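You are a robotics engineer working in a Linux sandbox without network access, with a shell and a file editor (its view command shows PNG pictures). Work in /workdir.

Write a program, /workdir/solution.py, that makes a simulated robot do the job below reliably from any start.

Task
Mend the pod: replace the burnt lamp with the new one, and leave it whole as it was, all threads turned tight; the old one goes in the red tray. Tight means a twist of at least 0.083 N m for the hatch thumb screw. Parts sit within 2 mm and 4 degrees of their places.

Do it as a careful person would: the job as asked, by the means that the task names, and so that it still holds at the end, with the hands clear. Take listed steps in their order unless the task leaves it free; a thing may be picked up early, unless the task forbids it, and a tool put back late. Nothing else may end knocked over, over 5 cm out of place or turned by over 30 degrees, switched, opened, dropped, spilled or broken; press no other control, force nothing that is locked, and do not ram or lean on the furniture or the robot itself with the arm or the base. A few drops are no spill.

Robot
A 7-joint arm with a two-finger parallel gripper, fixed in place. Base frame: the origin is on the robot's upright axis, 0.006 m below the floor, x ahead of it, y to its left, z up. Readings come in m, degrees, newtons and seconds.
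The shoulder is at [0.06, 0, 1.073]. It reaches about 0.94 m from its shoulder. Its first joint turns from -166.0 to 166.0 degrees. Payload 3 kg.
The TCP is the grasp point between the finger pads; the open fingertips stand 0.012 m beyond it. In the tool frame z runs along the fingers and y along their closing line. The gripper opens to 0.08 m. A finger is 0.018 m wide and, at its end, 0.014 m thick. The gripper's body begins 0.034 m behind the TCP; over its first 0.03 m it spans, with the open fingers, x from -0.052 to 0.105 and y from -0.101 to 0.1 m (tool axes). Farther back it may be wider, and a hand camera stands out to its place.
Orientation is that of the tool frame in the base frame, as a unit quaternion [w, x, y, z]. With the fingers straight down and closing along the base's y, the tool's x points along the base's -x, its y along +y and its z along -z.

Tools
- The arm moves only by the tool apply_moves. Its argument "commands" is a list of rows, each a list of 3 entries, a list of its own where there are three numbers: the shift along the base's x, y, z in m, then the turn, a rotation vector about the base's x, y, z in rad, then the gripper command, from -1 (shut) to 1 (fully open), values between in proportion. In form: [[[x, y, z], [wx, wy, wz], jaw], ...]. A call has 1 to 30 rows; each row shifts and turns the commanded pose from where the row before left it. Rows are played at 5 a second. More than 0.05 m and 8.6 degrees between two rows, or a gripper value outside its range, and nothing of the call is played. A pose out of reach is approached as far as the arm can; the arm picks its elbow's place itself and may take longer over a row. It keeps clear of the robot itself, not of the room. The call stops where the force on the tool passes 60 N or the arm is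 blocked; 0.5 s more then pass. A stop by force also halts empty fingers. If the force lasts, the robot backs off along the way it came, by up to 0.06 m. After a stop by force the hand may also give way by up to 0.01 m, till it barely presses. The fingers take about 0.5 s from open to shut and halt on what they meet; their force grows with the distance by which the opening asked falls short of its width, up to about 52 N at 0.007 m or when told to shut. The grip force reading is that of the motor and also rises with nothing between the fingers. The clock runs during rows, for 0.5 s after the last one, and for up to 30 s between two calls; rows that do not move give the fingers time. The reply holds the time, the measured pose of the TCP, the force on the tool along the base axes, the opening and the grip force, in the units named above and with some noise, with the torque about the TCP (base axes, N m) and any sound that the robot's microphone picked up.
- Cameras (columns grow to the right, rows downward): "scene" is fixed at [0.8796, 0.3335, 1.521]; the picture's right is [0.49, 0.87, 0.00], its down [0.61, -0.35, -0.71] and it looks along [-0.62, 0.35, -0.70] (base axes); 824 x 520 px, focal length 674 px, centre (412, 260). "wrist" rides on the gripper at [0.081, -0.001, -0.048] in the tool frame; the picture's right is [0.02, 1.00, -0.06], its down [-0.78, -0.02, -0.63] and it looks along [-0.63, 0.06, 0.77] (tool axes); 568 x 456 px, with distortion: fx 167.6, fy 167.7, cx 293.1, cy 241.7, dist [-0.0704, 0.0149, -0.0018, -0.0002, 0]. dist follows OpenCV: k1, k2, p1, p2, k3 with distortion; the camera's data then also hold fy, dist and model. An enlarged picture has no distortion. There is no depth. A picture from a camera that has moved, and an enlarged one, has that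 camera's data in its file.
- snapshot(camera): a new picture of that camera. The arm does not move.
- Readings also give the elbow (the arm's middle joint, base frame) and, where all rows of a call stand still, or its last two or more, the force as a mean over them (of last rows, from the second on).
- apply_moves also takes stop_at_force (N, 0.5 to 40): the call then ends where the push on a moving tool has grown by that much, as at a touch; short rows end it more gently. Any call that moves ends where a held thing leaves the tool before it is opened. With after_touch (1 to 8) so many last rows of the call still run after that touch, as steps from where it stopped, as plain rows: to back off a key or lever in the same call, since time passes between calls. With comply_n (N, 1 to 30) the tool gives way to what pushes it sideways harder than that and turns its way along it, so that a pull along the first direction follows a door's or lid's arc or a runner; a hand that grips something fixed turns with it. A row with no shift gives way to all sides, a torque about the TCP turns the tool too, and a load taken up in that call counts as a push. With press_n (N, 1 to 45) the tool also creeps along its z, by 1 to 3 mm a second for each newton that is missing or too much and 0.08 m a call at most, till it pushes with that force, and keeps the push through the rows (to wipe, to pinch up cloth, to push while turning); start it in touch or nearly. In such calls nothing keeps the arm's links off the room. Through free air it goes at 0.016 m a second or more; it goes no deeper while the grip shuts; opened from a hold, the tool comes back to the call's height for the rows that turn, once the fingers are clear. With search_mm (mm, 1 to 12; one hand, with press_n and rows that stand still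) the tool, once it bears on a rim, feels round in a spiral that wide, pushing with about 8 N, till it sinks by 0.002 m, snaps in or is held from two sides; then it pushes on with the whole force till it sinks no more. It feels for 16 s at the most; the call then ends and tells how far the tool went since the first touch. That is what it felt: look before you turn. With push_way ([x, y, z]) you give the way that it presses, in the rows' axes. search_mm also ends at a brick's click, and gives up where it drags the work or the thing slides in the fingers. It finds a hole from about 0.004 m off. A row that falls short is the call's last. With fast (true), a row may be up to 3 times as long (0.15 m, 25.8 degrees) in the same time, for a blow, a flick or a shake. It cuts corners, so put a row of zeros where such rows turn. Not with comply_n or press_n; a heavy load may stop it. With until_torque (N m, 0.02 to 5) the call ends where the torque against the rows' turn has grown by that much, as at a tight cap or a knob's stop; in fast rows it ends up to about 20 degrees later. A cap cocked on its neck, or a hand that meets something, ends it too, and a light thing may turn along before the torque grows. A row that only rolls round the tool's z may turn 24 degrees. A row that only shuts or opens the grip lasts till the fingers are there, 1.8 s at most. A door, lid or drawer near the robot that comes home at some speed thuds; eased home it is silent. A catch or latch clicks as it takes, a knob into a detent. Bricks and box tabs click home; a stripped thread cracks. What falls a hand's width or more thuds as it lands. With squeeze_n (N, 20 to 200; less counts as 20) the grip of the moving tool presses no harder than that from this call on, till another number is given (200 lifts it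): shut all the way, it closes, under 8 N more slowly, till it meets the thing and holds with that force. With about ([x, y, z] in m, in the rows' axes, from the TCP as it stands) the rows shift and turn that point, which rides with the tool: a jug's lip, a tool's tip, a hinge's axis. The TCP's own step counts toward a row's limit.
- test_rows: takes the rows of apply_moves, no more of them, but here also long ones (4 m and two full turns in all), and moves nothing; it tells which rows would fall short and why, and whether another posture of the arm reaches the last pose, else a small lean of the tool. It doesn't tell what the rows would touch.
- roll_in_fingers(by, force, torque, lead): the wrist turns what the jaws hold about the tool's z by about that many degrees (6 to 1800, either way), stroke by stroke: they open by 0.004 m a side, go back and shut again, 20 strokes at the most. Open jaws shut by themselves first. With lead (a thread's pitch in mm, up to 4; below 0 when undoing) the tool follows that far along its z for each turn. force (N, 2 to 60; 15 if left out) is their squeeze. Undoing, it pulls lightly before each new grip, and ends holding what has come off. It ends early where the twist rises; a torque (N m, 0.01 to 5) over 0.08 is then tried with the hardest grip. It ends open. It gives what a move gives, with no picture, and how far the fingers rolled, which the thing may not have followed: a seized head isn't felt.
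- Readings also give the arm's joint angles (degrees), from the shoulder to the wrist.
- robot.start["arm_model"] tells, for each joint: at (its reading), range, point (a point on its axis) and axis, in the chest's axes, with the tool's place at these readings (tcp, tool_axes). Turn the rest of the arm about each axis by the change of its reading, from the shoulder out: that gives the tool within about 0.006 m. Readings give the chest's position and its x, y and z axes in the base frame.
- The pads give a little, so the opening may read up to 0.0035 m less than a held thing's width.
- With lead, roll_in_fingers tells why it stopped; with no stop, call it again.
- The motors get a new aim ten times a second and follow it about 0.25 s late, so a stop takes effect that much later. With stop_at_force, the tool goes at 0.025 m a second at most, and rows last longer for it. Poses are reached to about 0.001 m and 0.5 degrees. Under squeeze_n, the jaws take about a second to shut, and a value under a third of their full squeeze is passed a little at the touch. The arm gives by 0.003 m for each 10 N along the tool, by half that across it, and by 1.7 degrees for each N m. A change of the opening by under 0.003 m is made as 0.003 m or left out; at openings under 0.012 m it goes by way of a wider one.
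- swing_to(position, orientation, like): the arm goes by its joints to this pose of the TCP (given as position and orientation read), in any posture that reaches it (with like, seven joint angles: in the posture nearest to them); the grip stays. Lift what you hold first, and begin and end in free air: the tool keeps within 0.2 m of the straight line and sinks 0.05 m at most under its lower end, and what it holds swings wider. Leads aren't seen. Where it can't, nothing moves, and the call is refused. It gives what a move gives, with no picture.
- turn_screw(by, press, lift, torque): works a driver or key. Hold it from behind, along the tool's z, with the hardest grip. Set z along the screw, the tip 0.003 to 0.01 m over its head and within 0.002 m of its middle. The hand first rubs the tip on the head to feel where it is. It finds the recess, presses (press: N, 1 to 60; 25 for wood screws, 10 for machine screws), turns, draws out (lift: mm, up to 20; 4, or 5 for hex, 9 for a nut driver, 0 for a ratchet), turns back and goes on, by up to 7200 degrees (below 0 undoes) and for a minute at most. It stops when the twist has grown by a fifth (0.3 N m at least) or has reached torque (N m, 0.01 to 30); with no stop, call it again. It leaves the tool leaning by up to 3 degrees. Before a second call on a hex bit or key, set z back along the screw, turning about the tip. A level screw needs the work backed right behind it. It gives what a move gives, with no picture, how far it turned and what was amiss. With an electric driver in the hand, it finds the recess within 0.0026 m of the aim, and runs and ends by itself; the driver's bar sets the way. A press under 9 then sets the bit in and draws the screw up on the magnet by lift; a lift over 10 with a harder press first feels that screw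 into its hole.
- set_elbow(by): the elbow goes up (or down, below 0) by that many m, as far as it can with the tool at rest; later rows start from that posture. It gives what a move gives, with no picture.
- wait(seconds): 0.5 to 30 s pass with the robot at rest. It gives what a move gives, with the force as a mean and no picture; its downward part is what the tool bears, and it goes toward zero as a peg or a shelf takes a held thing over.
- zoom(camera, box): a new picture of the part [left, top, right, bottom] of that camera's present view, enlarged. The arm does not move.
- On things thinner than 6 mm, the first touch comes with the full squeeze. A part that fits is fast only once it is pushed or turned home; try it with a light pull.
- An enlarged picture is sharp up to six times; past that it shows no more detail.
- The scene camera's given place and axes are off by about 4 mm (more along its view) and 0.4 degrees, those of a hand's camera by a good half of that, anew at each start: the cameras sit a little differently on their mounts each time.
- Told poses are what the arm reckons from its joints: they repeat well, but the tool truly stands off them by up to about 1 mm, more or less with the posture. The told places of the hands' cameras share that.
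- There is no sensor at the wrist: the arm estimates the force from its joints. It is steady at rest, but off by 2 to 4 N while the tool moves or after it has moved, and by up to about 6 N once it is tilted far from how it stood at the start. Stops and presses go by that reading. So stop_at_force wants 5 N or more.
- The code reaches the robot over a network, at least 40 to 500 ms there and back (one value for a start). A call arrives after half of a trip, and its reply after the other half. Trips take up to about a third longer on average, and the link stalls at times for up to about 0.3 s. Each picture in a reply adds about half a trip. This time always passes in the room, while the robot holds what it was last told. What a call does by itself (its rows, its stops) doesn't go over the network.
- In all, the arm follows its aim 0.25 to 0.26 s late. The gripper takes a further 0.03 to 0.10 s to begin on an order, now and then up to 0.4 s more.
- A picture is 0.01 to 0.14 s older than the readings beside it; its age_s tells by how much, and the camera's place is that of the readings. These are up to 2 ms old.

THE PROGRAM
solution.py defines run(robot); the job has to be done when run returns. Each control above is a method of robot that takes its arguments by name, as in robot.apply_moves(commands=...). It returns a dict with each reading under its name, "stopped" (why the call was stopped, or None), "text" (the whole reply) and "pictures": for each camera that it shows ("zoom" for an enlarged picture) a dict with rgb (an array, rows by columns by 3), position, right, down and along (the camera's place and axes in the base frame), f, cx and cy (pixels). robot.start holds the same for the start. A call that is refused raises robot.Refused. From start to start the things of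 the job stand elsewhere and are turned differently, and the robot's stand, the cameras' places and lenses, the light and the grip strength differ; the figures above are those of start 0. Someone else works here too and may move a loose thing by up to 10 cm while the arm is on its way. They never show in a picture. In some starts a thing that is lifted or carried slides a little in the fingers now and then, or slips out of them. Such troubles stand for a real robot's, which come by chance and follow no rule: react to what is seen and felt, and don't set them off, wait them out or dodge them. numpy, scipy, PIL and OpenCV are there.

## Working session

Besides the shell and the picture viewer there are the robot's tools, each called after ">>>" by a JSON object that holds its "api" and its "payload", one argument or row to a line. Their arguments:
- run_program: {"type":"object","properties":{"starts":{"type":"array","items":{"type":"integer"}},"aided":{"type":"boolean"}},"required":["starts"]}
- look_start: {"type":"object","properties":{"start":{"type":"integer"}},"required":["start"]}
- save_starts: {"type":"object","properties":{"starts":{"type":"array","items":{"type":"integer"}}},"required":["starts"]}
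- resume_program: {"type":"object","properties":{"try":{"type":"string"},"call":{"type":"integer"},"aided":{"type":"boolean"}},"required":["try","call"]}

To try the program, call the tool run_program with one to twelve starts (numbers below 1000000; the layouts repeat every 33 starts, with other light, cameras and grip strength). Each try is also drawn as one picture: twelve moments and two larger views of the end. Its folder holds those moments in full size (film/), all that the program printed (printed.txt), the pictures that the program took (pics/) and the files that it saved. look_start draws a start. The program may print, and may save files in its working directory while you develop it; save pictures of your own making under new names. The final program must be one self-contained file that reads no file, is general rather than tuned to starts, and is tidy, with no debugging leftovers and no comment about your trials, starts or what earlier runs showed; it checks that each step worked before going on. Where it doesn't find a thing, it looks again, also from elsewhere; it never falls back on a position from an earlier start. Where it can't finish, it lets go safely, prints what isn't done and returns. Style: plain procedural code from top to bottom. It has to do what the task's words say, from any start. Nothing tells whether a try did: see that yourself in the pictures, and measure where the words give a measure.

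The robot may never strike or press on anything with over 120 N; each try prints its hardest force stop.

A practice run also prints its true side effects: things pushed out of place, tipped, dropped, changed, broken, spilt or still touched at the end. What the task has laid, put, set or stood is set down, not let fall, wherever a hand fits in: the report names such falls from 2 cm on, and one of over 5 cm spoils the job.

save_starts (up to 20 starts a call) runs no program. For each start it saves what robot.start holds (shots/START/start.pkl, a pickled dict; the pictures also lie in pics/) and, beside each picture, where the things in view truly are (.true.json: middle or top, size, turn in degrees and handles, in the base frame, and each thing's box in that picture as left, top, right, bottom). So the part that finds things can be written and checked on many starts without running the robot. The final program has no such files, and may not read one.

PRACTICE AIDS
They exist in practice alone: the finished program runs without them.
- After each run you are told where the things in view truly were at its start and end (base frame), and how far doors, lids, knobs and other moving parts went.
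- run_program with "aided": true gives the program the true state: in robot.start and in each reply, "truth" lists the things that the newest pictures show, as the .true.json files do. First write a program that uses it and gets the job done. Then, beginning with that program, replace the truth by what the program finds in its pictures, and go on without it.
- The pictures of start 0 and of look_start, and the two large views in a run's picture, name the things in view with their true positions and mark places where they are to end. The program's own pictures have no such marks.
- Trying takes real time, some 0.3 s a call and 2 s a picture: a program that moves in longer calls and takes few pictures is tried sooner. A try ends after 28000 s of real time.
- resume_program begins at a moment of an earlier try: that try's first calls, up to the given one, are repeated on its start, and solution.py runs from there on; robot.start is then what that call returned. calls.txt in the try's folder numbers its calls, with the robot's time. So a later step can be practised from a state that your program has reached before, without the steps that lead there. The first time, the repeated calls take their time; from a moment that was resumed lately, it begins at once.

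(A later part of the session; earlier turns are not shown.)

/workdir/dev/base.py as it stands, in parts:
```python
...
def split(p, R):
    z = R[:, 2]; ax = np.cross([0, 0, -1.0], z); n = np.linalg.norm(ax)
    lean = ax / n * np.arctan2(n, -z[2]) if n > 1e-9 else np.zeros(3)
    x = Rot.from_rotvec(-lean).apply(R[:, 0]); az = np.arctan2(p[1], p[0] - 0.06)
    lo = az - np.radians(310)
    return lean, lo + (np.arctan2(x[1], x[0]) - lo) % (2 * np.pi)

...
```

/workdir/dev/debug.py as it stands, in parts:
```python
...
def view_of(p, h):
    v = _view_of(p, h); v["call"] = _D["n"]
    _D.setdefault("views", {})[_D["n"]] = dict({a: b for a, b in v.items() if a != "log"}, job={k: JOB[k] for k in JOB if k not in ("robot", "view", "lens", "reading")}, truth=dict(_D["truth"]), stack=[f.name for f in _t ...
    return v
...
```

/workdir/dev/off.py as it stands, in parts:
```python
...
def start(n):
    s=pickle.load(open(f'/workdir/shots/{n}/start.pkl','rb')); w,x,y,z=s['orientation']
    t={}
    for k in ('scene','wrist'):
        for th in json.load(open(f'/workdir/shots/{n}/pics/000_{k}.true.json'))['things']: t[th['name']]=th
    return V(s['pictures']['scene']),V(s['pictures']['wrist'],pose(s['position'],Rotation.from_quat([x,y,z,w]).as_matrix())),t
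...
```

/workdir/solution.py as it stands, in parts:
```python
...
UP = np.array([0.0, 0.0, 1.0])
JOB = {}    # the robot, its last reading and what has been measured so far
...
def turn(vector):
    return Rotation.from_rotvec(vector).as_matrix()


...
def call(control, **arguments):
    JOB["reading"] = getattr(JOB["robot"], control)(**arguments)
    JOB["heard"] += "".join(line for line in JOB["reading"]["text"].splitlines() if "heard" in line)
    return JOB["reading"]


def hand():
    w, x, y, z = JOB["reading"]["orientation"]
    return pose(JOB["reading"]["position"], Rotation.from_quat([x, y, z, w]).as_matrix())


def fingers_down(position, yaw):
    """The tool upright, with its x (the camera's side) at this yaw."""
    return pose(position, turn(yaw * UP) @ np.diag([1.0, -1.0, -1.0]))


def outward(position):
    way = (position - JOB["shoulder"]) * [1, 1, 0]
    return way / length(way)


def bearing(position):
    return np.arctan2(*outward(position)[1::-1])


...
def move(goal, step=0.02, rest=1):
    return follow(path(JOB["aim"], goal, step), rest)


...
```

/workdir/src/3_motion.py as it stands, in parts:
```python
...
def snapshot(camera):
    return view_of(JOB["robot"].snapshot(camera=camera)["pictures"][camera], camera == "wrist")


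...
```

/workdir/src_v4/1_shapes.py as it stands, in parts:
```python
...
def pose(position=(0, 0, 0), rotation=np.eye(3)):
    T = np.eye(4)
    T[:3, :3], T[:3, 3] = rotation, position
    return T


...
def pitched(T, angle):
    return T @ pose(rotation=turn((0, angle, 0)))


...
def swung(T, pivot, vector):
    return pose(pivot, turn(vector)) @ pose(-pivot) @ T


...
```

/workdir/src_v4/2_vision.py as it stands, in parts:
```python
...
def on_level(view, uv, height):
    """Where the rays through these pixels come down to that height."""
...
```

>>> {"api": "run_program", "payload": {
  "starts": [319,67,22,4,55,18],
  "aided": true
}}

```text
start 319: the program ran to its end; ended at 10 s after 5 calls; force stops 0; side effects: none; picture: runs/039_start319/film.png
truly, at the start (base frame, m): pod hatch middle [0.212, 0.732, 0.821], turned -7.0 degrees; new lamp middle [0.417, 0.566, 0.752], turned -146.0 degrees; hatch thumb screw middle [0.249, 0.727, 0.828], turned 73.0 degrees; red tray top [0.001, 0.739, 0.759], turned -29.0 degrees
truly, at the end (base frame, m): pod hatch middle [0.212, 0.732, 0.821], turned -7.0 degrees; new lamp middle [0.417, 0.566, 0.752], turned -146.0 degrees; hatch thumb screw middle [0.249, 0.727, 0.828], turned 73.0 degrees; red tray top [0.001, 0.739, 0.759], turned -29.0 degrees
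start [53, -40, 60, 137, 36, 69, 92] [-0.1, -0.09, 1.34] 
elbow [53, -40, 60, 137, 36, 69, 92] [-0.1, -0.09, 1.34] SHORT
turned [53, -39, 60, 137, 36, 69, -49] [-0.1, -0.09, 1.34] 
elbow [53, -39, 60, 137, 36, 69, -49] [-0.1, -0.09, 1.34] SHORT
elbow [53, -39, 60, 137, 36, 69, -49] [-0.1, -0.09, 1.34] SHORT
out [10, -52, 88, 104, 53, 83, -53] [-0.2, 0.04, 1.27]

start 67: the program ran to its end; ended at 10 s after 5 calls; force stops 0; side effects: none; picture: runs/039_start67/film.png
truly, at the start (base frame, m): pod hatch middle [0.224, 0.686, 0.818], turned -12.0 degrees; new lamp middle [0.372, 0.694, 0.755], turned 135.0 degrees; hatch thumb screw middle [0.262, 0.678, 0.824], turned -12.0 degrees; red tray top [-0.01, 0.717, 0.753], turned -101.0 degrees
truly, at the end (base frame, m): pod hatch middle [0.224, 0.686, 0.818], turned -12.0 degrees; new lamp middle [0.372, 0.694, 0.755], turned 135.0 degrees; hatch thumb screw middle [0.262, 0.678, 0.824], turned -12.0 degrees; red tray top [-0.01, 0.717, 0.753], turned -101.0 degrees; red tray middle [-0.01, 0.717, 0.757], turned -101.0 degrees
start [52, -44, 55, 136, 36, 76, 88] [-0.11, -0.1, 1.33] 
elbow [52, -44, 55, 136, 36, 76, 88] [-0.11, -0.1, 1.33] SHORT
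turned [52, -44, 55, 136, 36, 76, -50] [-0.11, -0.1, 1.33] 
elbow [52, -44, 55, 136, 36, 76, -50] [-0.11, -0.1, 1.33] SHORT
elbow [52, -44, 55, 136, 36, 76, -50] [-0.11, -0.1, 1.33] SHORT
out [6, -56, 84, 100, 55, 90, -54] [-0.2, 0.05, 1.26]

start 22: the program ran to its end; ended at 9 s after 5 calls; force stops 0; side effects: none; picture: runs/039_start22/film.png
truly, at the start (base frame, m): pod hatch middle [0.212, 0.732, 0.821], turned -7.0 degrees; new lamp middle [0.417, 0.566, 0.752], turned -146.0 degrees; hatch thumb screw middle [0.249, 0.727, 0.828], turned 73.0 degrees; red tray top [0.001, 0.739, 0.759], turned -29.0 degrees; red tray middle [0.001, 0.739, 0.764], turned -29.0 degrees
truly, at the end (base frame, m): pod hatch middle [0.212, 0.732, 0.821], turned -7.0 degrees; new lamp middle [0.417, 0.566, 0.752], turned -146.0 degrees; hatch thumb screw middle [0.249, 0.727, 0.828], turned 73.0 degrees; red tray top [0.001, 0.739, 0.759], turned -29.0 degrees; red tray middle [0.001, 0.739, 0.764], turned -29.0 degrees
start [43, -9, 65, 130, 10, 54, 102] [-0.0, 0.04, 1.39] 
elbow [43, -9, 65, 130, 10, 54, 102] [-0.0, 0.04, 1.39] SHORT
turned [57, -6, 52, 130, 6, 54, -25] [0.02, 0.05, 1.39] 
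elbow [57, -6, 52, 130, 6, 54, -25] [0.02, 0.05, 1.39] SHORT
elbow [57, -6, 52, 130, 6, 54, -25] [0.02, 0.05, 1.39] SHORT
out [62, 18, 51, 110, -16, 60, -9] [0.07, 0.16, 1.36]

start 4: the program ran to its end; ended at 9 s after 5 calls; force stops 0; side effects: none; picture: runs/039_start4/film.png
truly, at the start (base frame, m): pod hatch middle [0.306, 0.699, 0.823], turned -23.0 degrees; new lamp middle [0.505, 0.597, 0.761], turned -76.0 degrees; hatch thumb screw middle [0.341, 0.684, 0.829], turned -23.0 degrees; red tray top [0.096, 0.772, 0.759], turned 20.0 degrees
truly, at the end (base frame, m): pod hatch middle [0.306, 0.699, 0.823], turned -23.0 degrees; new lamp middle [0.505, 0.597, 0.761], turned -76.0 degrees; hatch thumb screw middle [0.341, 0.684, 0.829], turned -23.0 degrees; red tray top [0.096, 0.772, 0.759], turned 20.0 degrees
start [64, -50, -35, 156, -28, 70, 49] [0.02, -0.2, 1.33] 
elbow [34, -41, -9, 158, -6, 64, 30] [-0.06, -0.09, 1.36] SHORT
turned [43, -42, -17, 157, -13, 65, -9] [-0.04, -0.12, 1.36] 
elbow [35, -41, -9, 158, -7, 64, -14] [-0.05, -0.1, 1.36] SHORT
elbow [35, -41, -9, 158, -7, 64, -14] [-0.05, -0.1, 1.36] SHORT
out [36, 10, -11, 108, 2, 63, -22] [0.18, 0.06, 1.37]

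start 55: the program ran to its end; ended at 9 s after 5 calls; force stops 0; side effects: none; picture: runs/039_start55/film.png
truly, at the start (base frame, m): pod hatch middle [0.212, 0.732, 0.821], turned -7.0 degrees; new lamp middle [0.417, 0.566, 0.752], turned -146.0 degrees; hatch thumb screw middle [0.249, 0.727, 0.828], turned 73.0 degrees; red tray top [0.001, 0.739, 0.759], turned -29.0 degrees; red tray middle [0.001, 0.739, 0.764], turned -29.0 degrees
truly, at the end (base frame, m): pod hatch middle [0.212, 0.732, 0.821], turned -7.0 degrees; new lamp middle [0.417, 0.566, 0.752], turned -146.0 degrees; hatch thumb screw middle [0.249, 0.727, 0.828], turned 73.0 degrees; red tray top [0.001, 0.739, 0.759], turned -29.0 degrees; red tray middle [0.001, 0.739, 0.764], turned -29.0 degrees; engine pod middle [0.208, 0.732, 0.791], turned -7.0 degrees; engine pod board middle [0.211, 0.7, 0.758], turned 0.0 degrees
start [61, -30, 38, 149, 22, 57, 84] [-0.03, -0.06, 1.38] 
elbow [90, -24, 11, 150, 5, 54, 96] [0.04, -0.05, 1.4] SHORT
turned [110, -24, -10, 150, -5, 54, -16] [0.09, -0.04, 1.4] 
elbow [110, -24, -10, 150, -4, 54, -16] [0.09, -0.04, 1.4] SHORT
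elbow [110, -24, -10, 150, -4, 54, -16] [0.09, -0.04, 1.4] SHORT
out [108, 11, -8, 110, 2, 58, -21] [0.03, 0.14, 1.37]

start 18: the program ran to its end; ended at 10 s after 5 calls; force stops 0; side effects: none; picture: runs/039_start18/film.png
truly, at the start (base frame, m): pod hatch middle [0.297, 0.733, 0.808], turned -8.0 degrees; new lamp middle [0.508, 0.676, 0.746], turned 169.0 degrees; hatch thumb screw middle [0.335, 0.727, 0.816], turned -126.0 degrees; red tray top [0.044, 0.741, 0.744], turned -103.0 degrees
truly, at the end (base frame, m): pod hatch middle [0.297, 0.733, 0.808], turned -8.0 degrees; new lamp middle [0.508, 0.676, 0.746], turned 169.0 degrees; hatch thumb screw middle [0.335, 0.727, 0.816], turned -126.0 degrees; red tray top [0.044, 0.741, 0.744], turned -103.0 degrees; red tray middle [0.044, 0.741, 0.748], turned -103.0 degrees
start [104, -11, 11, 133, 2, 58, 113] [0.04, 0.02, 1.4] 
elbow [104, -11, 11, 133, 2, 58, 113] [0.04, 0.02, 1.4] SHORT
turned [114, -11, 2, 133, 0, 57, -20] [0.05, 0.02, 1.4] 
elbow [113, -11, 2, 133, 0, 57, -20] [0.05, 0.02, 1.4] SHORT
elbow [113, -11, 2, 133, 0, 57, -20] [0.05, 0.02, 1.4] SHORT
out [112, 10, 4, 108, -1, 62, -20] [0.01, 0.12, 1.37]
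```

```bash
cd /workdir && python dev/build.py clean && cat >> solution.py <<'E'


def run(robot):
    JOB.clear()
    JOB.update(robot=robot, reading=robot.start, heard="", jaw=1.0, size=1.0, mount=np.eye(4))
    JOB["shoulder"] = np.add(robot.start["chest position"], robot.start["arm_model"]["point"][1])
    JOB["wrist middle"] = np.mean(robot.start["arm_model"]["range"][6])
    JOB["aim"] = hand()
    def say(t): print(t, np.round(JOB["reading"]["joint angles"]).astype(int).tolist(), np.round(JOB["reading"]["elbow"],2).tolist(), JOB["reading"]["time"], [l for l in JOB["reading"]["text"].splitlines() if "reach" in l])
    say("start")
    p=hand()[:3,3]
    move(fingers_down(p, bearing(p) - np.radians(160))); say("turned")
    for r,b in ((None,0),(0.5,0),(0.58,0),(0.58,-0.4),(0.58,-0.8)):
        q=p if r is None else np.r_[(JOB["shoulder"]+r*turn(b*UP)@outward(p))[:2],p[2]]
        x, y, z, w = Rotation.from_matrix(fingers_down(q, bearing(q) - np.radians(160))[:3, :3]).as_quat()
        try:
            call("swing_to", position=q.tolist(), orientation=[w, x, y, z], like=[np.degrees(bearing(q)), 0, 0, 120, 0, 60, -20]); say("swing %s %s"%(r,b)); break
        except robot.Refused as e: print(r,b,e)
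    call("set_elbow", by=0.02); say("elbow")
E
```

```text
(no output)
```

>>> {"api": "run_program", "payload": {
  "starts": [319,67,22,4],
  "aided": true
}}

```text
start 319: the program ran to its end; ended at 7 s after 7 calls; force stops 0; side effects: none; picture: runs/040_start319/film.png
truly, at the start (base frame, m): pod hatch middle [0.212, 0.732, 0.821], turned -7.0 degrees; new lamp middle [0.417, 0.566, 0.752], turned -146.0 degrees; hatch thumb screw middle [0.249, 0.727, 0.828], turned 73.0 degrees; red tray top [0.001, 0.739, 0.759], turned -29.0 degrees
truly, at the end (base frame, m): pod hatch middle [0.212, 0.732, 0.821], turned -7.0 degrees; new lamp middle [0.417, 0.566, 0.752], turned -146.0 degrees; hatch thumb screw middle [0.249, 0.727, 0.828], turned 73.0 degrees; red tray top [0.001, 0.739, 0.759], turned -29.0 degrees
start [53, -40, 60, 137, 36, 69, 92] [-0.1, -0.09, 1.34] 0.0 []
turned [53, -39, 60, 137, 36, 69, -49] [-0.1, -0.09, 1.34] 4.6 []
None 0 it found no way there; nothing moved
0.5 0 it found no way there; nothing moved
0.58 0 it found no way there; nothing moved
0.58 -0.4 it found no way there; nothing moved
0.58 -0.8 it found no way there; nothing moved
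elbow [53, -39, 60, 137, 36, 69, -48] [-0.1, -0.09, 1.34] 6.6 []

start 67: the program ran to its end; ended at 7 s after 7 calls; force stops 0; side effects: none; picture: runs/040_start67/film.png
truly, at the start (base frame, m): pod hatch middle [0.224, 0.686, 0.818], turned -12.0 degrees; new lamp middle [0.372, 0.694, 0.755], turned 135.0 degrees; hatch thumb screw middle [0.262, 0.678, 0.824], turned -12.0 degrees; red tray top [-0.01, 0.717, 0.753], turned -101.0 degrees
truly, at the end (base frame, m): pod hatch middle [0.224, 0.686, 0.818], turned -12.0 degrees; new lamp middle [0.372, 0.694, 0.755], turned 135.0 degrees; hatch thumb screw middle [0.262, 0.678, 0.824], turned -12.0 degrees; red tray top [-0.01, 0.717, 0.753], turned -101.0 degrees
start [52, -44, 55, 136, 36, 76, 88] [-0.11, -0.1, 1.33] 0.0 []
turned [52, -44, 55, 136, 36, 76, -50] [-0.11, -0.1, 1.33] 4.7 []
None 0 it found no way there; nothing moved
0.5 0 it found no way there; nothing moved
0.58 0 it found no way there; nothing moved
0.58 -0.4 it found no way there; nothing moved
0.58 -0.8 it found no way there; nothing moved
elbow [52, -44, 55, 136, 36, 76, -50] [-0.11, -0.1, 1.33] 6.5 []

start 22: the program ran to its end; ended at 8 s after 3 calls; force stops 0; side effects: none; picture: runs/040_start22/film.png
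truly, at the start (base frame, m): pod hatch middle [0.212, 0.732, 0.821], turned -7.0 degrees; new lamp middle [0.417, 0.566, 0.752], turned -146.0 degrees; hatch thumb screw middle [0.249, 0.727, 0.828], turned 73.0 degrees; red tray top [0.001, 0.739, 0.759], turned -29.0 degrees; red tray middle [0.001, 0.739, 0.764], turned -29.0 degrees
truly, at the end (base frame, m): pod hatch middle [0.212, 0.732, 0.821], turned -7.0 degrees; new lamp middle [0.417, 0.566, 0.752], turned -146.0 degrees; hatch thumb screw middle [0.249, 0.727, 0.828], turned 73.0 degrees; red tray top [0.001, 0.739, 0.759], turned -29.0 degrees; red tray middle [0.001, 0.739, 0.764], turned -29.0 degrees
start [43, -9, 65, 130, 10, 54, 102] [-0.0, 0.04, 1.39] 0.0 []
turned [57, -6, 52, 130, 6, 54, -25] [0.02, 0.05, 1.39] 4.5 []
swing None 0 [102, -4, 8, 130, 1, 53, -20] [0.04, 0.06, 1.39] 6.8 []
elbow [102, -4, 8, 130, 1, 53, -20] [0.04, 0.06, 1.39] 7.9 []

start 4: the program ran to its end; ended at 6 s after 3 calls; force stops 0; side effects: none; picture: runs/040_start4/film.png
truly, at the start (base frame, m): pod hatch middle [0.306, 0.699, 0.823], turned -23.0 degrees; new lamp middle [0.505, 0.597, 0.761], turned -76.0 degrees; hatch thumb screw middle [0.341, 0.684, 0.829], turned -23.0 degrees; red tray top [0.096, 0.772, 0.759], turned 20.0 degrees
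truly, at the end (base frame, m): pod hatch middle [0.306, 0.699, 0.823], turned -23.0 degrees; new lamp middle [0.505, 0.597, 0.761], turned -76.0 degrees; hatch thumb screw middle [0.341, 0.684, 0.829], turned -23.0 degrees; red tray top [0.096, 0.772, 0.759], turned 20.0 degrees
start [64, -50, -35, 156, -28, 70, 49] [0.02, -0.2, 1.33] 0.0 []
turned [73, -55, -42, 155, -35, 75, 11] [0.05, -0.23, 1.3] 2.3 []
swing None 0 [25, -41, 0, 158, 0, 63, -20] [-0.07, -0.06, 1.37] 4.8 []
elbow [25, -41, 0, 158, 0, 63, -20] [-0.07, -0.06, 1.37] 6.0 []
```

```bash
cd /workdir && python - <<'E'
import pickle,glob,numpy as np,cv2
ims=[]
best=[]
for f in glob.glob('shots/*/start.pkl'):
    s=pickle.load(open(f,'rb')); p=s['pictures']['scene']; n=int(f.split('/')[1])
    def px(P):
        d=np.array(P)-p['position']; z=d@p['along']; return p['f']*(d@p['right'])/z+p['cx'],p['f']*(d@p['down'])/z+p['cy']
    u,v=px((-0.1,0.1,1.1))
    best.append((min(u,824-u,v,520-v),n,p['rgb']))
best.sort(key=lambda x:-x[0])
print([(round(a),n) for a,n,_ in best[:8]])
sel=best[:3]+[b for b in best if b[1]==319]
im=np.vstack([np.hstack([sel[0][2],sel[1][2]]),np.hstack([sel[2][2],sel[3][2]])])
cv2.imwrite('pics/pole.png',im[...,::-1])
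E
```

```text
[(27, 23), (25, 319), (21, 146), (13, 10), (9, 32), (-7, 8), (-9, 55), (-10, 29)]
```

View /workdir/pics/pole.png

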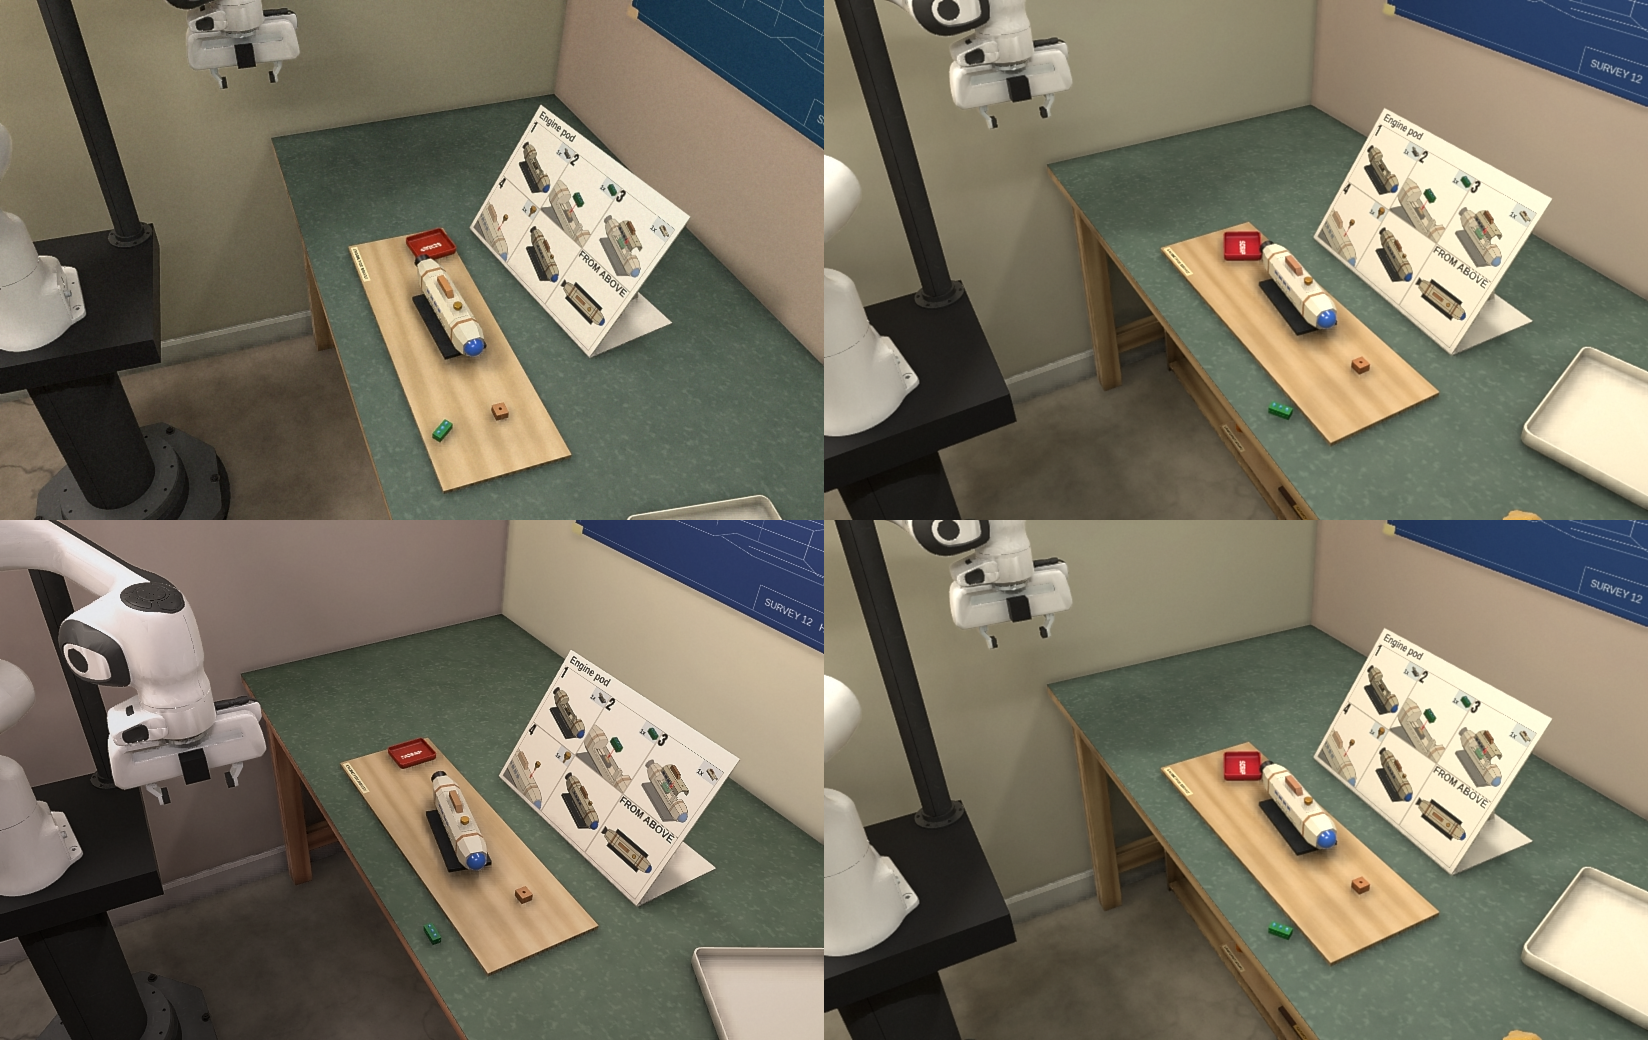

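```bash
cd /workdir && python - <<'E'
import pickle,glob,numpy as np,cv2
def ray(n,u,v):
    p=pickle.load(open('shots/%d/start.pkl'%n,'rb'))['pictures']['scene']
    d=np.array(p['right'])*(u-p['cx'])/p['f']+np.array(p['down'])*(v-p['cy'])/p['f']+np.array(p['along']); return np.array(p['position']),d/np.linalg.norm(d)
R=[ray(23,130,235),ray(319,115,292)]
for o,d in R: print(o+d*(0.745-o[2])/d[2])
A=sum(np.eye(3)-np.outer(d,d) for o,d in R); b=sum((np.eye(3)-np.outer(d,d))@o for o,d in R); P=np.linalg.solve(A,b); print(P)
for n,u,v in ((23,58,0),(319,27,0),(146,45,55)):
    o,d=ray(n,u,v); t=((P-o)[:2]@d[:2])/(d[:2]@d[:2]); print(o+t*d)
E
ls runs/032_start319/film runs/039_start319/film; python - <<'E'
import cv2,glob,numpy as np
a=cv2.imread(sorted(glob.glob('/workdir/runs/032_start319/film/*'))[3]); b=cv2.imread(sorted(glob.glob('/workdir/runs/039_start319/film/*'))[-3])
print(a.shape,b.shape)
cv2.imwrite('/workdir/pics/pole2.png',np.hstack([a,b]))
E
```

```text
[-0.16805987  0.18139732  0.745     ]
[-0.17165039  0.16467557  0.745     ]
[-0.23822627  0.16773666  0.69764944]
[-0.23961107  0.17519084  1.22146059]
[-0.23837814  0.16331424  1.26920671]
[-0.23768348  0.16096169  1.16421389]
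runs/032_start319/film:
00_0s.png
01_21s.png
02_52s.png
03_78s.png
04_104s.png
05_132s.png
06_168s.png
07_218s.png
08_280s.png
09_357s.png
10_452s.png
11_540s.png

runs/039_start319/film:
00_0s.png
01_0s.png
02_0s.png
03_6s.png
04_6s.png
05_6s.png
06_6s.png
07_6s.png
08_6s.png
09_10s.png
10_10s.png
11_10s.png
(400, 640, 3) (400, 640, 3)
```

View /workdir/pics/pole2.png

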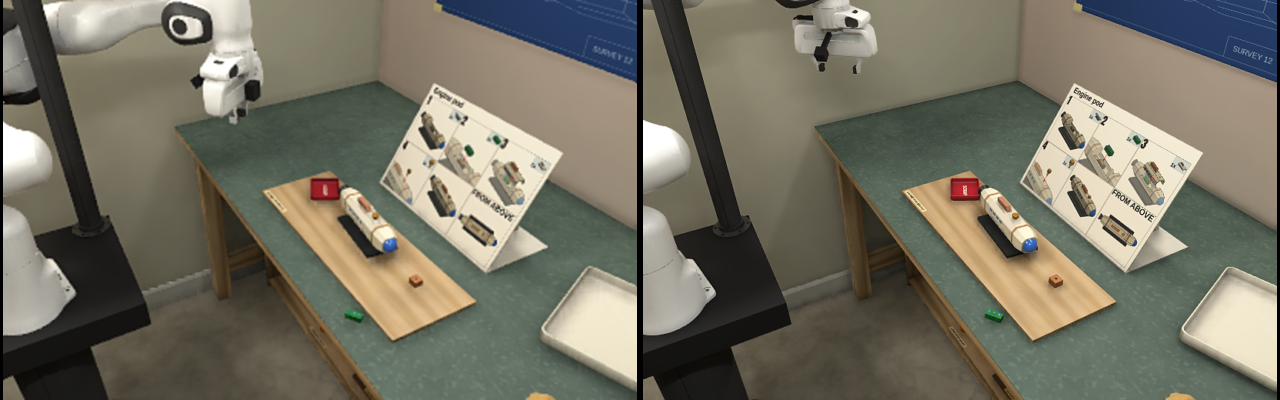

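```bash
cd /workdir && cat > solution.py <<'E'
import numpy as np
def run(robot):
    p=np.array(robot.start["position"]); Z=[0,0,0]
    goal=np.array([0.4,0.6,1.02])
    for via in ([0,0,0.1],[0,0,0.2],[0,0,0.3],[0,0,0.4],[0,0,0.5],[0.1,0,0],[0.3,0,0],[0.3,-0.1,0],[0.4,-0.1,0],[0,0.2,0],[0,0.35,0],[0.1,0,0.1],[0,-0.1,0],[0,0,-0.1]):
        r=robot.test_rows(commands=[[via,Z,1],[(goal-p-via).tolist(),[0,0,1.0],1]])
        print(via,r["text"].replace("would fall short","SH").replace("the arm would meet the robot's","")[:75])
E
```

```text
(no output)
```

>>> {"api": "run_program", "payload": {
  "starts": [319,67],
  "aided": true
}}

```text
start 319: the program ran to its end; ended at 3 s after 14 calls; force stops 0; side effects: none; picture: runs/041_start319/film.png
truly, at the start (base frame, m): pod hatch middle [0.212, 0.732, 0.821], turned -7.0 degrees; new lamp middle [0.417, 0.566, 0.752], turned -146.0 degrees; hatch thumb screw middle [0.249, 0.727, 0.828], turned 73.0 degrees; red tray top [0.001, 0.739, 0.759], turned -29.0 degrees
truly, at the end (base frame, m): pod hatch middle [0.212, 0.732, 0.821], turned -7.0 degrees; new lamp middle [0.417, 0.566, 0.752], turned -146.0 degrees; hatch thumb screw middle [0.249, 0.727, 0.828], turned 73.0 degrees; red tray top [0.001, 0.739, 0.759], turned -29.0 degrees
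[0, 0, 0.1] SH: row 2 (row 2:  body; short by 0.54 m and 49.0 degrees; another posture 
[0, 0, 0.2] SH: row 1, 2 (row 1:  body; short by 0.029 m and 0.0 degrees; another postu
[0, 0, 0.3] SH: row 1, 2 (row 1:  body; short by 0.129 m and 0.0 degrees; another postu
[0, 0, 0.4] SH: row 1, 2 (row 1:  body; short by 0.229 m and 0.0 degrees; another postu
[0, 0, 0.5] SH: row 1, 2 (row 1:  body; short by 0.329 m and 0.0 degrees; another postu
[0.1, 0, 0] SH: row 2 (row 2:  body; short by 0.506 m and 56.0 degrees; another posture
[0.3, 0, 0] SH: row 1, 2 (row 1:  body; short by 0.188 m and 0.0 degrees; another postu
[0.3, -0.1, 0] SH: row 1, 2 (row 1:  body; short by 0.169 m and 0.0 degrees; another postu
[0.4, -0.1, 0] SH: row 1, 2 (row 1:  body; short by 0.275 m and 0.0 degrees; another postu
[0, 0.2, 0] SH: row 1, 2 (row 1:  body; short by 0.01 m and 0.0 degrees; another postur
[0, 0.35, 0] SH: row 1, 2 (row 1:  body; short by 0.16 m and 0.0 degrees; another postur
[0.1, 0, 0.1] SH: row 1, 2 (row 1:  body; short by 0.012 m and 0.0 degrees; another postu
[0, -0.1, 0] SH: row 1, 2 (row 1:  body; short by 0.059 m and 0.0 degrees; another postu
[0, 0, -0.1] SH: row 2 (row 2:  body; short by 0.505 m and 47.0 degrees; another posture

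start 67: the program ran to its end; ended at 2 s after 14 calls; force stops 0; side effects: none; picture: runs/041_start67/film.png
truly, at the start (base frame, m): pod hatch middle [0.224, 0.686, 0.818], turned -12.0 degrees; new lamp middle [0.372, 0.694, 0.755], turned 135.0 degrees; hatch thumb screw middle [0.262, 0.678, 0.824], turned -12.0 degrees; red tray top [-0.01, 0.717, 0.753], turned -101.0 degrees
truly, at the end (base frame, m): pod hatch middle [0.224, 0.686, 0.818], turned -12.0 degrees; new lamp middle [0.372, 0.694, 0.755], turned 135.0 degrees; hatch thumb screw middle [0.262, 0.678, 0.824], turned -12.0 degrees; red tray top [-0.01, 0.717, 0.753], turned -101.0 degrees
[0, 0, 0.1] SH: row 2 (row 2:  body; short by 0.551 m and 51.0 degrees; another posture
[0, 0, 0.2] SH: row 1, 2 (row 1:  body; short by 0.063 m and 0.0 degrees; another postu
[0, 0, 0.3] SH: row 1, 2 (row 1:  body; short by 0.163 m and 0.0 degrees; another postu
[0, 0, 0.4] SH: row 1, 2 (row 1:  body; short by 0.263 m and 0.0 degrees; another postu
[0, 0, 0.5] SH: row 1, 2 (row 1:  body; short by 0.363 m and 0.0 degrees; another postu
[0.1, 0, 0] SH: row 1, 2 (row 1:  body; short by 0.025 m and 0.0 degrees; another postu
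[0.3, 0, 0] SH: row 1, 2 (row 1:  body; short by 0.225 m and 0.0 degrees; another postu
[0.3, -0.1, 0] SH: row 1, 2 (row 1:  body; short by 0.212 m and 0.0 degrees; another postu
[0.4, -0.1, 0] SH: row 1, 2 (row 1:  body; short by 0.318 m and 0.0 degrees; another postu
[0, 0.2, 0] SH: row 1, 2 (row 1:  body; short by 0.025 m and 0.0 degrees; another postu
[0, 0.35, 0] SH: row 1, 2 (row 1:  body; short by 0.175 m and 0.0 degrees; another postu
[0.1, 0, 0.1] SH: row 1, 2 (row 1:  body; short by 0.047 m and 0.0 degrees; another postu
[0, -0.1, 0] SH: row 1, 2 (row 1:  body; short by 0.063 m and 0.0 degrees; another postu
[0, 0, -0.1] SH: row 2 (row 2:  body; short by 0.51 m and 50.0 degrees; another posture
```

```bash
cd /workdir && python dev/build.py clean && cat >> solution.py <<'E'


def run(robot):
    import pickle
    JOB.clear()
    JOB.update(robot=robot, reading=robot.start, heard="", jaw=1.0, size=1.0, mount=np.eye(4))
    JOB["shoulder"] = np.add(robot.start["chest position"], robot.start["arm_model"]["point"][1])
    JOB["wrist middle"] = np.mean(robot.start["arm_model"]["range"][6])
    JOB["aim"] = hand()
    def say(t): print(t, JOB["reading"]["position"], np.round(JOB["reading"]["joint angles"]).astype(int).tolist(), np.round(JOB["reading"]["elbow"],2).tolist(), JOB["reading"]["time"], [l for l in JOB["reading"]["text"].splitlines() if "reach" in l])
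    p=hand()[:3,3]
    for q in (p+[0,0.1,0],p+[0.06,0.1,0.05]) if p[0]<0 else (np.array([0.1,0.55,1.15]),np.array([-0.15,0.55,1.15])):
        move(fingers_down(q, bearing(q) - np.radians(120)))
        move(fingers_down(q, np.radians(90))); say("turned")
        robot.snapshot(camera="wrist")
        move(pitched(fingers_down(q, np.radians(90)),-1.0)); say("pitched")
        robot.snapshot(camera="wrist")
E
```

```text
(no output)
```

>>> {"api": "run_program", "payload": {
  "starts": [319,146],
  "aided": true
}}

```text
start 319: the program ran to its end; ended at 22 s after 10 calls; force stops 0; side effects: none; picture: runs/042_start319/film.png
truly, at the start (base frame, m): pod hatch middle [0.212, 0.732, 0.821], turned -7.0 degrees; new lamp middle [0.417, 0.566, 0.752], turned -146.0 degrees; hatch thumb screw middle [0.249, 0.727, 0.828], turned 73.0 degrees; red tray top [0.001, 0.739, 0.759], turned -29.0 degrees
truly, at the end (base frame, m): pod hatch middle [0.212, 0.732, 0.821], turned -7.0 degrees; new lamp middle [0.417, 0.566, 0.752], turned -146.0 degrees; hatch thumb screw middle [0.249, 0.727, 0.828], turned 73.0 degrees; red tray top [0.001, 0.739, 0.759], turned -29.0 degrees
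turned [-0.1646, 0.4767, 1.062] [16, -62, 76, 118, 59, 88, -195] [-0.22, 0.0, 1.24] 9.6 []
pitched [-0.1645, 0.4771, 1.0619] [1, -60, 82, 103, 54, 109, -195] [-0.21, 0.08, 1.24] 11.4 ["out of reach, approached as far as the arm can: row 4 (row 4: the arm would meet the robot's body; short by 0.0 m and 7.0 degrees)"]
turned [-0.1053, 0.475, 1.1132] [8, -73, 65, 117, 63, 103, -206] [-0.24, 0.03, 1.2] 19.7 []
pitched [-0.1049, 0.4754, 1.113] [-1, -68, 70, 105, 56, 115, -205] [-0.22, 0.08, 1.22] 21.3 ["out of reach, approached as far as the arm can: row 3 (row 3: the arm would meet the robot's body; short by 0.0 m and 6.0 degrees)"]

start 146: the program ran to its end; ended at 23 s after 10 calls; force stops 0; side effects: none; picture: runs/042_start146/film.png
truly, at the start (base frame, m): pod hatch middle [0.325, 0.753, 0.823], turned -10.0 degrees; new lamp middle [0.51, 0.614, 0.752], turned 1.0 degrees; hatch thumb screw middle [0.362, 0.746, 0.829], turned -10.0 degrees; red tray top [0.042, 0.782, 0.759], turned 93.0 degrees
truly, at the end (base frame, m): pod hatch middle [0.325, 0.753, 0.823], turned -10.0 degrees; new lamp middle [0.51, 0.614, 0.752], turned 1.0 degrees; hatch thumb screw middle [0.362, 0.746, 0.829], turned -10.0 degrees; red tray top [0.042, 0.782, 0.759], turned 93.0 degrees
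turned [0.0993, 0.5495, 1.15] [72, -2, 14, 109, 0, 73, -184] [0.06, 0.07, 1.39] 9.0 []
pitched [0.0991, 0.5487, 1.1501] [86, 54, 4, 26, -7, 155, -184] [0.07, 0.3, 1.19] 11.6 []
turned [-0.1505, 0.549, 1.1498] [98, 3, 14, 104, -2, 71, -158] [0.03, 0.09, 1.38] 20.3 []
pitched [-0.1503, 0.5479, 1.1491] [100, 54, 17, 26, 8, 144, -150] [-0.02, 0.29, 1.2] 22.6 ['out of reach, approached as far as the arm can: row 8 (row 8: the arm is stretched; short by 0.001 m and 7.0 degrees)']
```

```bash
cd /workdir && python - <<'E'
import cv2,glob,numpy as np
rows=[]
for r in ('042_start319','042_start146'):
    fs=sorted(glob.glob('runs/%s/pics/*wrist.png'%r)); print(fs)
    fs=[fs[1],fs[2],fs[4]]
    rows.append(np.hstack([cv2.resize(cv2.imread(f),(568,456)) for f in fs]))
cv2.imwrite('pics/pole3.png',np.vstack(rows))
E
```

```text
['runs/042_start319/pics/000_wrist.png', 'runs/042_start319/pics/004_wrist.png', 'runs/042_start319/pics/007_wrist.png', 'runs/042_start319/pics/011_wrist.png', 'runs/042_start319/pics/013_wrist.png']
['runs/042_start146/pics/000_wrist.png', 'runs/042_start146/pics/004_wrist.png', 'runs/042_start146/pics/006_wrist.png', 'runs/042_start146/pics/010_wrist.png', 'runs/042_start146/pics/013_wrist.png']
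```

View /workdir/pics/pole3.png

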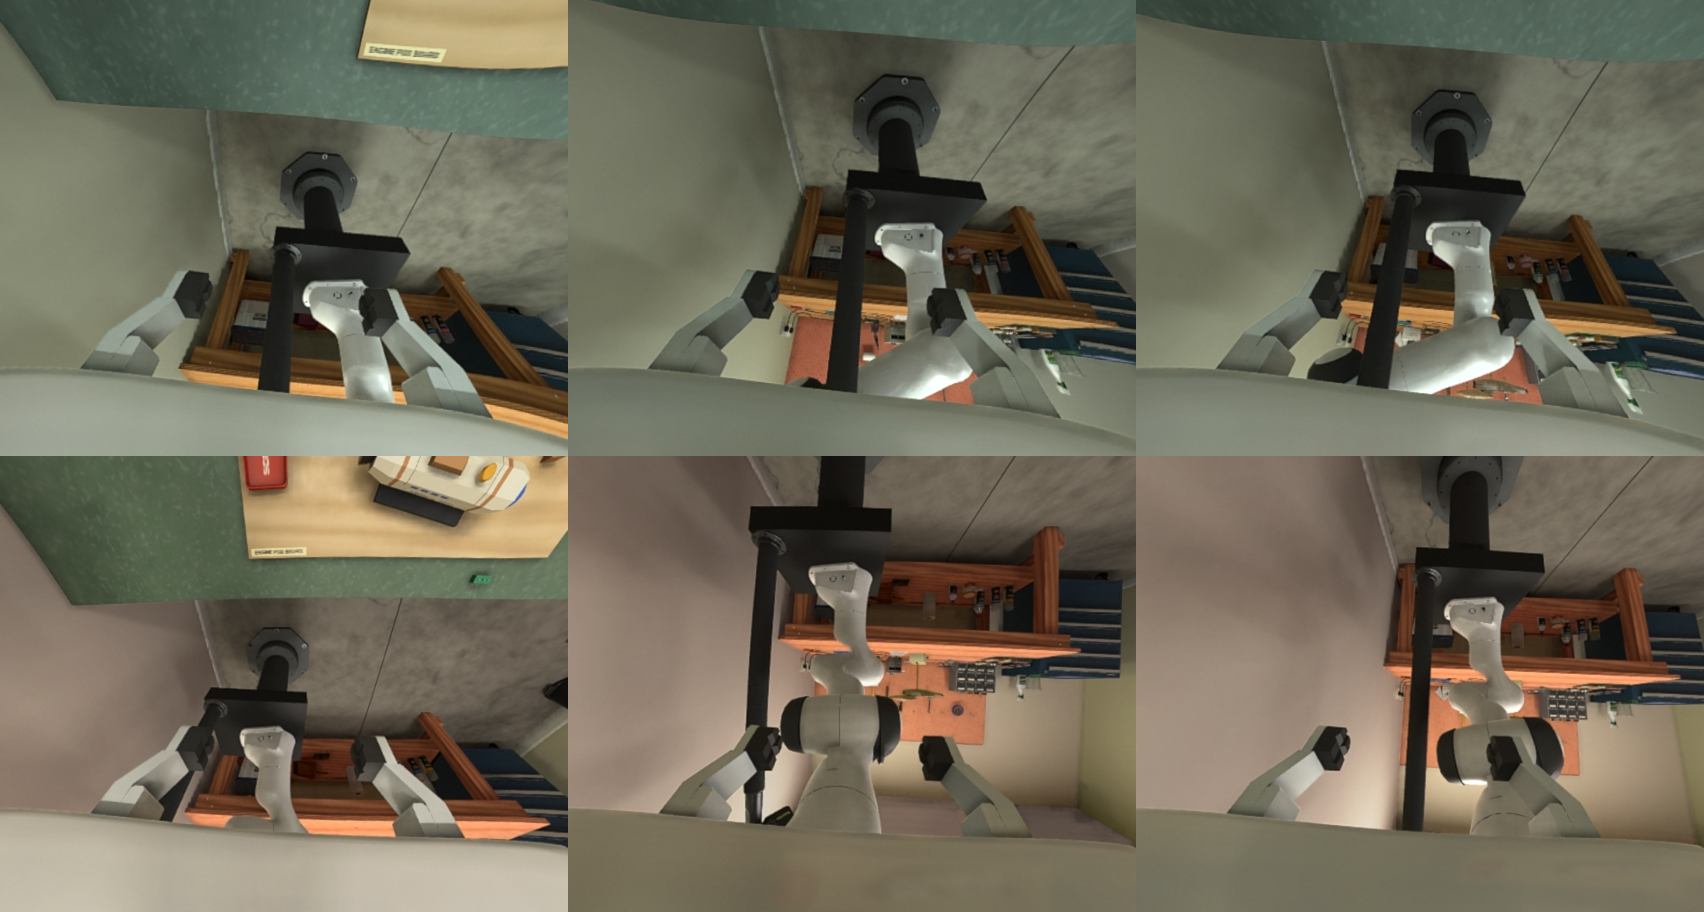

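```bash
cd /workdir && python dev/build.py clean && cat >> solution.py <<'E'


def swing(angles):
    model = JOB["robot"].start["arm_model"]
    T = pose(model["tcp"], np.transpose(model["tool_axes"]))
    for k in reversed(range(7)):
        T = swung(T, np.array(model["point"][k]), np.radians(angles[k] - model["at"][k]) * np.array(model["axis"][k]))
    x, y, z, w = Rotation.from_matrix(T[:3, :3]).as_quat()
    call("swing_to", position=(T[:3, 3] + JOB["reading"]["chest position"]).tolist(), orientation=[w, x, y, z], like=list(map(float,angles)))
    JOB["aim"] = hand()


def run(robot):
    JOB.clear()
    JOB.update(robot=robot, reading=robot.start, heard="", jaw=1.0, size=1.0, mount=np.eye(4))
    JOB["shoulder"] = np.add(robot.start["chest position"], robot.start["arm_model"]["point"][1])
    JOB["wrist middle"] = np.mean(robot.start["arm_model"]["range"][6])
    JOB["aim"] = hand()
    def say(t): print(t, np.round(JOB["reading"]["position"],2).tolist(), np.round(JOB["reading"]["joint angles"]).astype(int).tolist(), JOB["reading"]["ft_force"], [l[40:110] for l in JOB["reading"]["text"].splitlines() if "reach" in l])
    p=hand()[:3,3]
    for b,r in ((135,0.52),(155,0.5),(185,0.42)):
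        q=JOB["shoulder"]+r*np.array([np.cos(np.radians(b)),np.sin(np.radians(b)),0])
        move(fingers_down(q, bearing(q) - np.radians(160))); say("b%d"%b)
    robot.snapshot(camera="wrist")
    for q in ((150,-20,35,130,0,60,-20),(150,-15,35,85,0,30,-20),(150,-15,35,35,0,0,-20),(100,-15,15,35,0,0,-20),(60,-15,0,35,0,0,-20),(60,-15,0,85,0,30,-20),(60,-10,0,125,0,65,-20)):
        try: swing(q); say("swing")
        except robot.Refused as e: print(q,e)
E
```

```text
(no output)
```

>>> {"api": "run_program", "payload": {
  "starts": [319,67],
  "aided": true
}}

```text
start 319: the program ran to its end; ended at 31 s after 11 calls; force stops 0; side effects: none; picture: runs/043_start319/film.png
truly, at the start (base frame, m): pod hatch middle [0.212, 0.732, 0.821], turned -7.0 degrees; new lamp middle [0.417, 0.566, 0.752], turned -146.0 degrees; hatch thumb screw middle [0.249, 0.727, 0.828], turned 73.0 degrees; red tray top [0.001, 0.739, 0.759], turned -29.0 degrees
truly, at the end (base frame, m): pod hatch middle [0.212, 0.732, 0.821], turned -7.0 degrees; new lamp middle [0.417, 0.566, 0.752], turned -146.0 degrees; hatch thumb screw middle [0.249, 0.727, 0.828], turned 73.0 degrees; red tray top [0.001, 0.739, 0.759], turned -29.0 degrees; engine pod middle [0.208, 0.732, 0.791], turned -7.0 degrees
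b135 [-0.31, 0.37, 1.07] [49, -29, 77, 122, 30, 68, -42] [1.6, -1.8, -1.0] []
b155 [-0.39, 0.21, 1.07] [73, -35, 72, 126, 36, 70, -47] [0.7, -0.4, 0.1] []
b185 [-0.37, 0.08, 1.07] [66, -99, 58, 130, 75, 120, 119] [1.4, -1.1, -0.9] ['rm can: row 25 (row 25: joint 2, 7 at its end (1 is at the shoulder); ']
swing [-0.42, -0.04, 1.13] [147, -21, 38, 130, 1, 60, -21] [1.2, -1.6, 0.4] []
swing [-0.51, -0.12, 1.63] [146, -16, 38, 85, 2, 30, -21] [-0.6, -0.7, -0.3] []
swing [-0.01, -0.14, 2.0] [147, -16, 36, 36, 8, 0, -25] [1.3, -3.6, -1.8] []
swing [-0.02, 0.02, 2.01] [103, -15, 13, 36, -4, -1, -18] [0.9, -2.8, -2.2] []
swing [0.08, 0.03, 2.01] [64, -15, -2, 35, -5, 0, -17] [1.0, -3.4, -2.6] []
swing [0.34, 0.48, 1.66] [60, -15, 0, 85, 1, 30, -21] [0.5, -1.6, -1.6] []
swing [0.31, 0.43, 1.1] [55, -10, 5, 125, 1, 65, -21] [0.8, -0.3, -0.5] []

start 67: the program ran to its end; ended at 31 s after 11 calls; force stops 0; side effects: none; picture: runs/043_start67/film.png
truly, at the start (base frame, m): pod hatch middle [0.224, 0.686, 0.818], turned -12.0 degrees; new lamp middle [0.372, 0.694, 0.755], turned 135.0 degrees; hatch thumb screw middle [0.262, 0.678, 0.824], turned -12.0 degrees; red tray top [-0.01, 0.717, 0.753], turned -101.0 degrees
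truly, at the end (base frame, m): pod hatch middle [0.224, 0.686, 0.818], turned -12.0 degrees; new lamp middle [0.372, 0.694, 0.755], turned 135.0 degrees; hatch thumb screw middle [0.262, 0.678, 0.824], turned -12.0 degrees; red tray top [-0.01, 0.717, 0.753], turned -101.0 degrees; engine pod middle [0.22, 0.687, 0.787], turned -12.0 degrees; engine pod board middle [0.212, 0.672, 0.751], turned 2.0 degrees
b135 [-0.31, 0.37, 1.07] [49, -30, 78, 122, 31, 68, -43] [0.5, 1.4, 0.0] []
b155 [-0.39, 0.21, 1.07] [72, -35, 73, 125, 36, 70, -47] [0.6, 1.2, -0.9] []
b185 [-0.37, 0.08, 1.07] [66, -99, 58, 130, 75, 120, 119] [-1.2, 0.6, 0.7] ['rm can: row 25 (row 25: joint 2, 7 at its end (1 is at the shoulder); ']
swing [-0.42, -0.04, 1.13] [147, -21, 38, 130, 1, 60, -21] [3.1, 0.2, 1.3] []
swing [-0.51, -0.12, 1.63] [147, -16, 37, 85, 2, 30, -22] [0.9, -0.2, 0.6] []
swing [-0.01, -0.14, 2.0] [147, -15, 37, 34, 4, 0, -23] [-3.1, -5.8, -5.1] []
swing [-0.02, 0.02, 2.01] [100, -15, 15, 35, 1, 0, -21] [-4.3, -7.4, -6.6] []
swing [0.08, 0.03, 2.01] [61, -15, -1, 35, -2, 0, -19] [-3.2, -8.4, -6.0] []
swing [0.34, 0.48, 1.66] [58, -15, 1, 85, 1, 30, -21] [-2.2, -5.6, -2.5] []
swing [0.31, 0.43, 1.1] [54, -10, 6, 125, 1, 65, -21] [0.6, -0.6, -0.9] []
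```

```bash
cd /workdir && python dev/build.py clean && python - <<'E'
import json,pickle,numpy as np,cv2
exec(open('solution.py').read())
JOB.update(mount=np.eye(4),reading={'width':0.08})
for r,uvs in (('042_start319',[(210,112),(228,250)]),('042_start146',[(198,150),(212,230)])):
    p=json.load(open('runs/%s/pics/004_wrist.json'%r)); p['rgb']=cv2.imread('runs/%s/pics/004_wrist.png'%r); s=p['rgb'].shape
    v=view_of(p,False); print(s,on_level(v,np.array(uvs)*[s[1]/568,s[0]/456],0.006))
model=pickle.load(open('shots/319/start.pkl','rb'))['arm_model']
def fk(angles):
    T = pose(model["tcp"], np.transpose(model["tool_axes"]))
    for k in reversed(range(7)):
        T = swung(T, np.array(model["point"][k]), np.radians(angles[k] - model["at"][k]) * np.array(model["axis"][k]))
    return T
Q=[(73,-35,72,126,36,70,-47),(160,-30,15,140,0,70,-45),(160,-40,15,100,0,110,-45),(160,-25,15,50,0,100,-45),(160,-15,15,30,0,10,-45)]
for a,b in zip(Q,Q[1:]):
    for t in np.linspace(0,1,5):
        P=fk(np.array(a)*(1-t)+t*np.array(b))[:3,3]; print(np.round(P,2),round(np.hypot(P[0]-0.06,P[1]),2),round(np.degrees(np.arctan2(P[1],P[0]-0.06))%360))
    print()
E
```

```text
(456, 568, 3) [[-0.6210648   0.38839284  0.006     ]
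 [-0.628268   -0.63826072  0.006     ]]
(456, 568, 3) [[-0.52535993  0.3456015   0.006     ]
 [-0.57035837 -0.31534849  0.006     ]]
[-0.39  0.21  0.  ] 0.5 155
[-0.38  0.16  0.04] 0.47 160
[-0.36  0.11  0.06] 0.44 165
[-0.34  0.07  0.06] 0.41 170
[-0.33  0.04  0.05] 0.39 174

[-0.33  0.04  0.05] 0.39 174
[-0.33  0.03  0.13] 0.39 175
[-0.31  0.02  0.21] 0.37 177
[-0.28  0.    0.29] 0.34 180
[-0.23 -0.02  0.36] 0.29 184

[-0.23 -0.02  0.36] 0.29 184
[-0.24 -0.03  0.44] 0.3 185
[-0.24 -0.03  0.51] 0.3 187
[-0.23 -0.04  0.58] 0.29 188
[-0.2  -0.04  0.65] 0.27 189

[-0.2  -0.04  0.65] 0.27 189
[-0.2  -0.05  0.75] 0.27 190
[-0.16 -0.05  0.85] 0.22 194
[-0.08 -0.06  0.91] 0.15 203
[ 0.02 -0.06  0.94] 0.07 237
```

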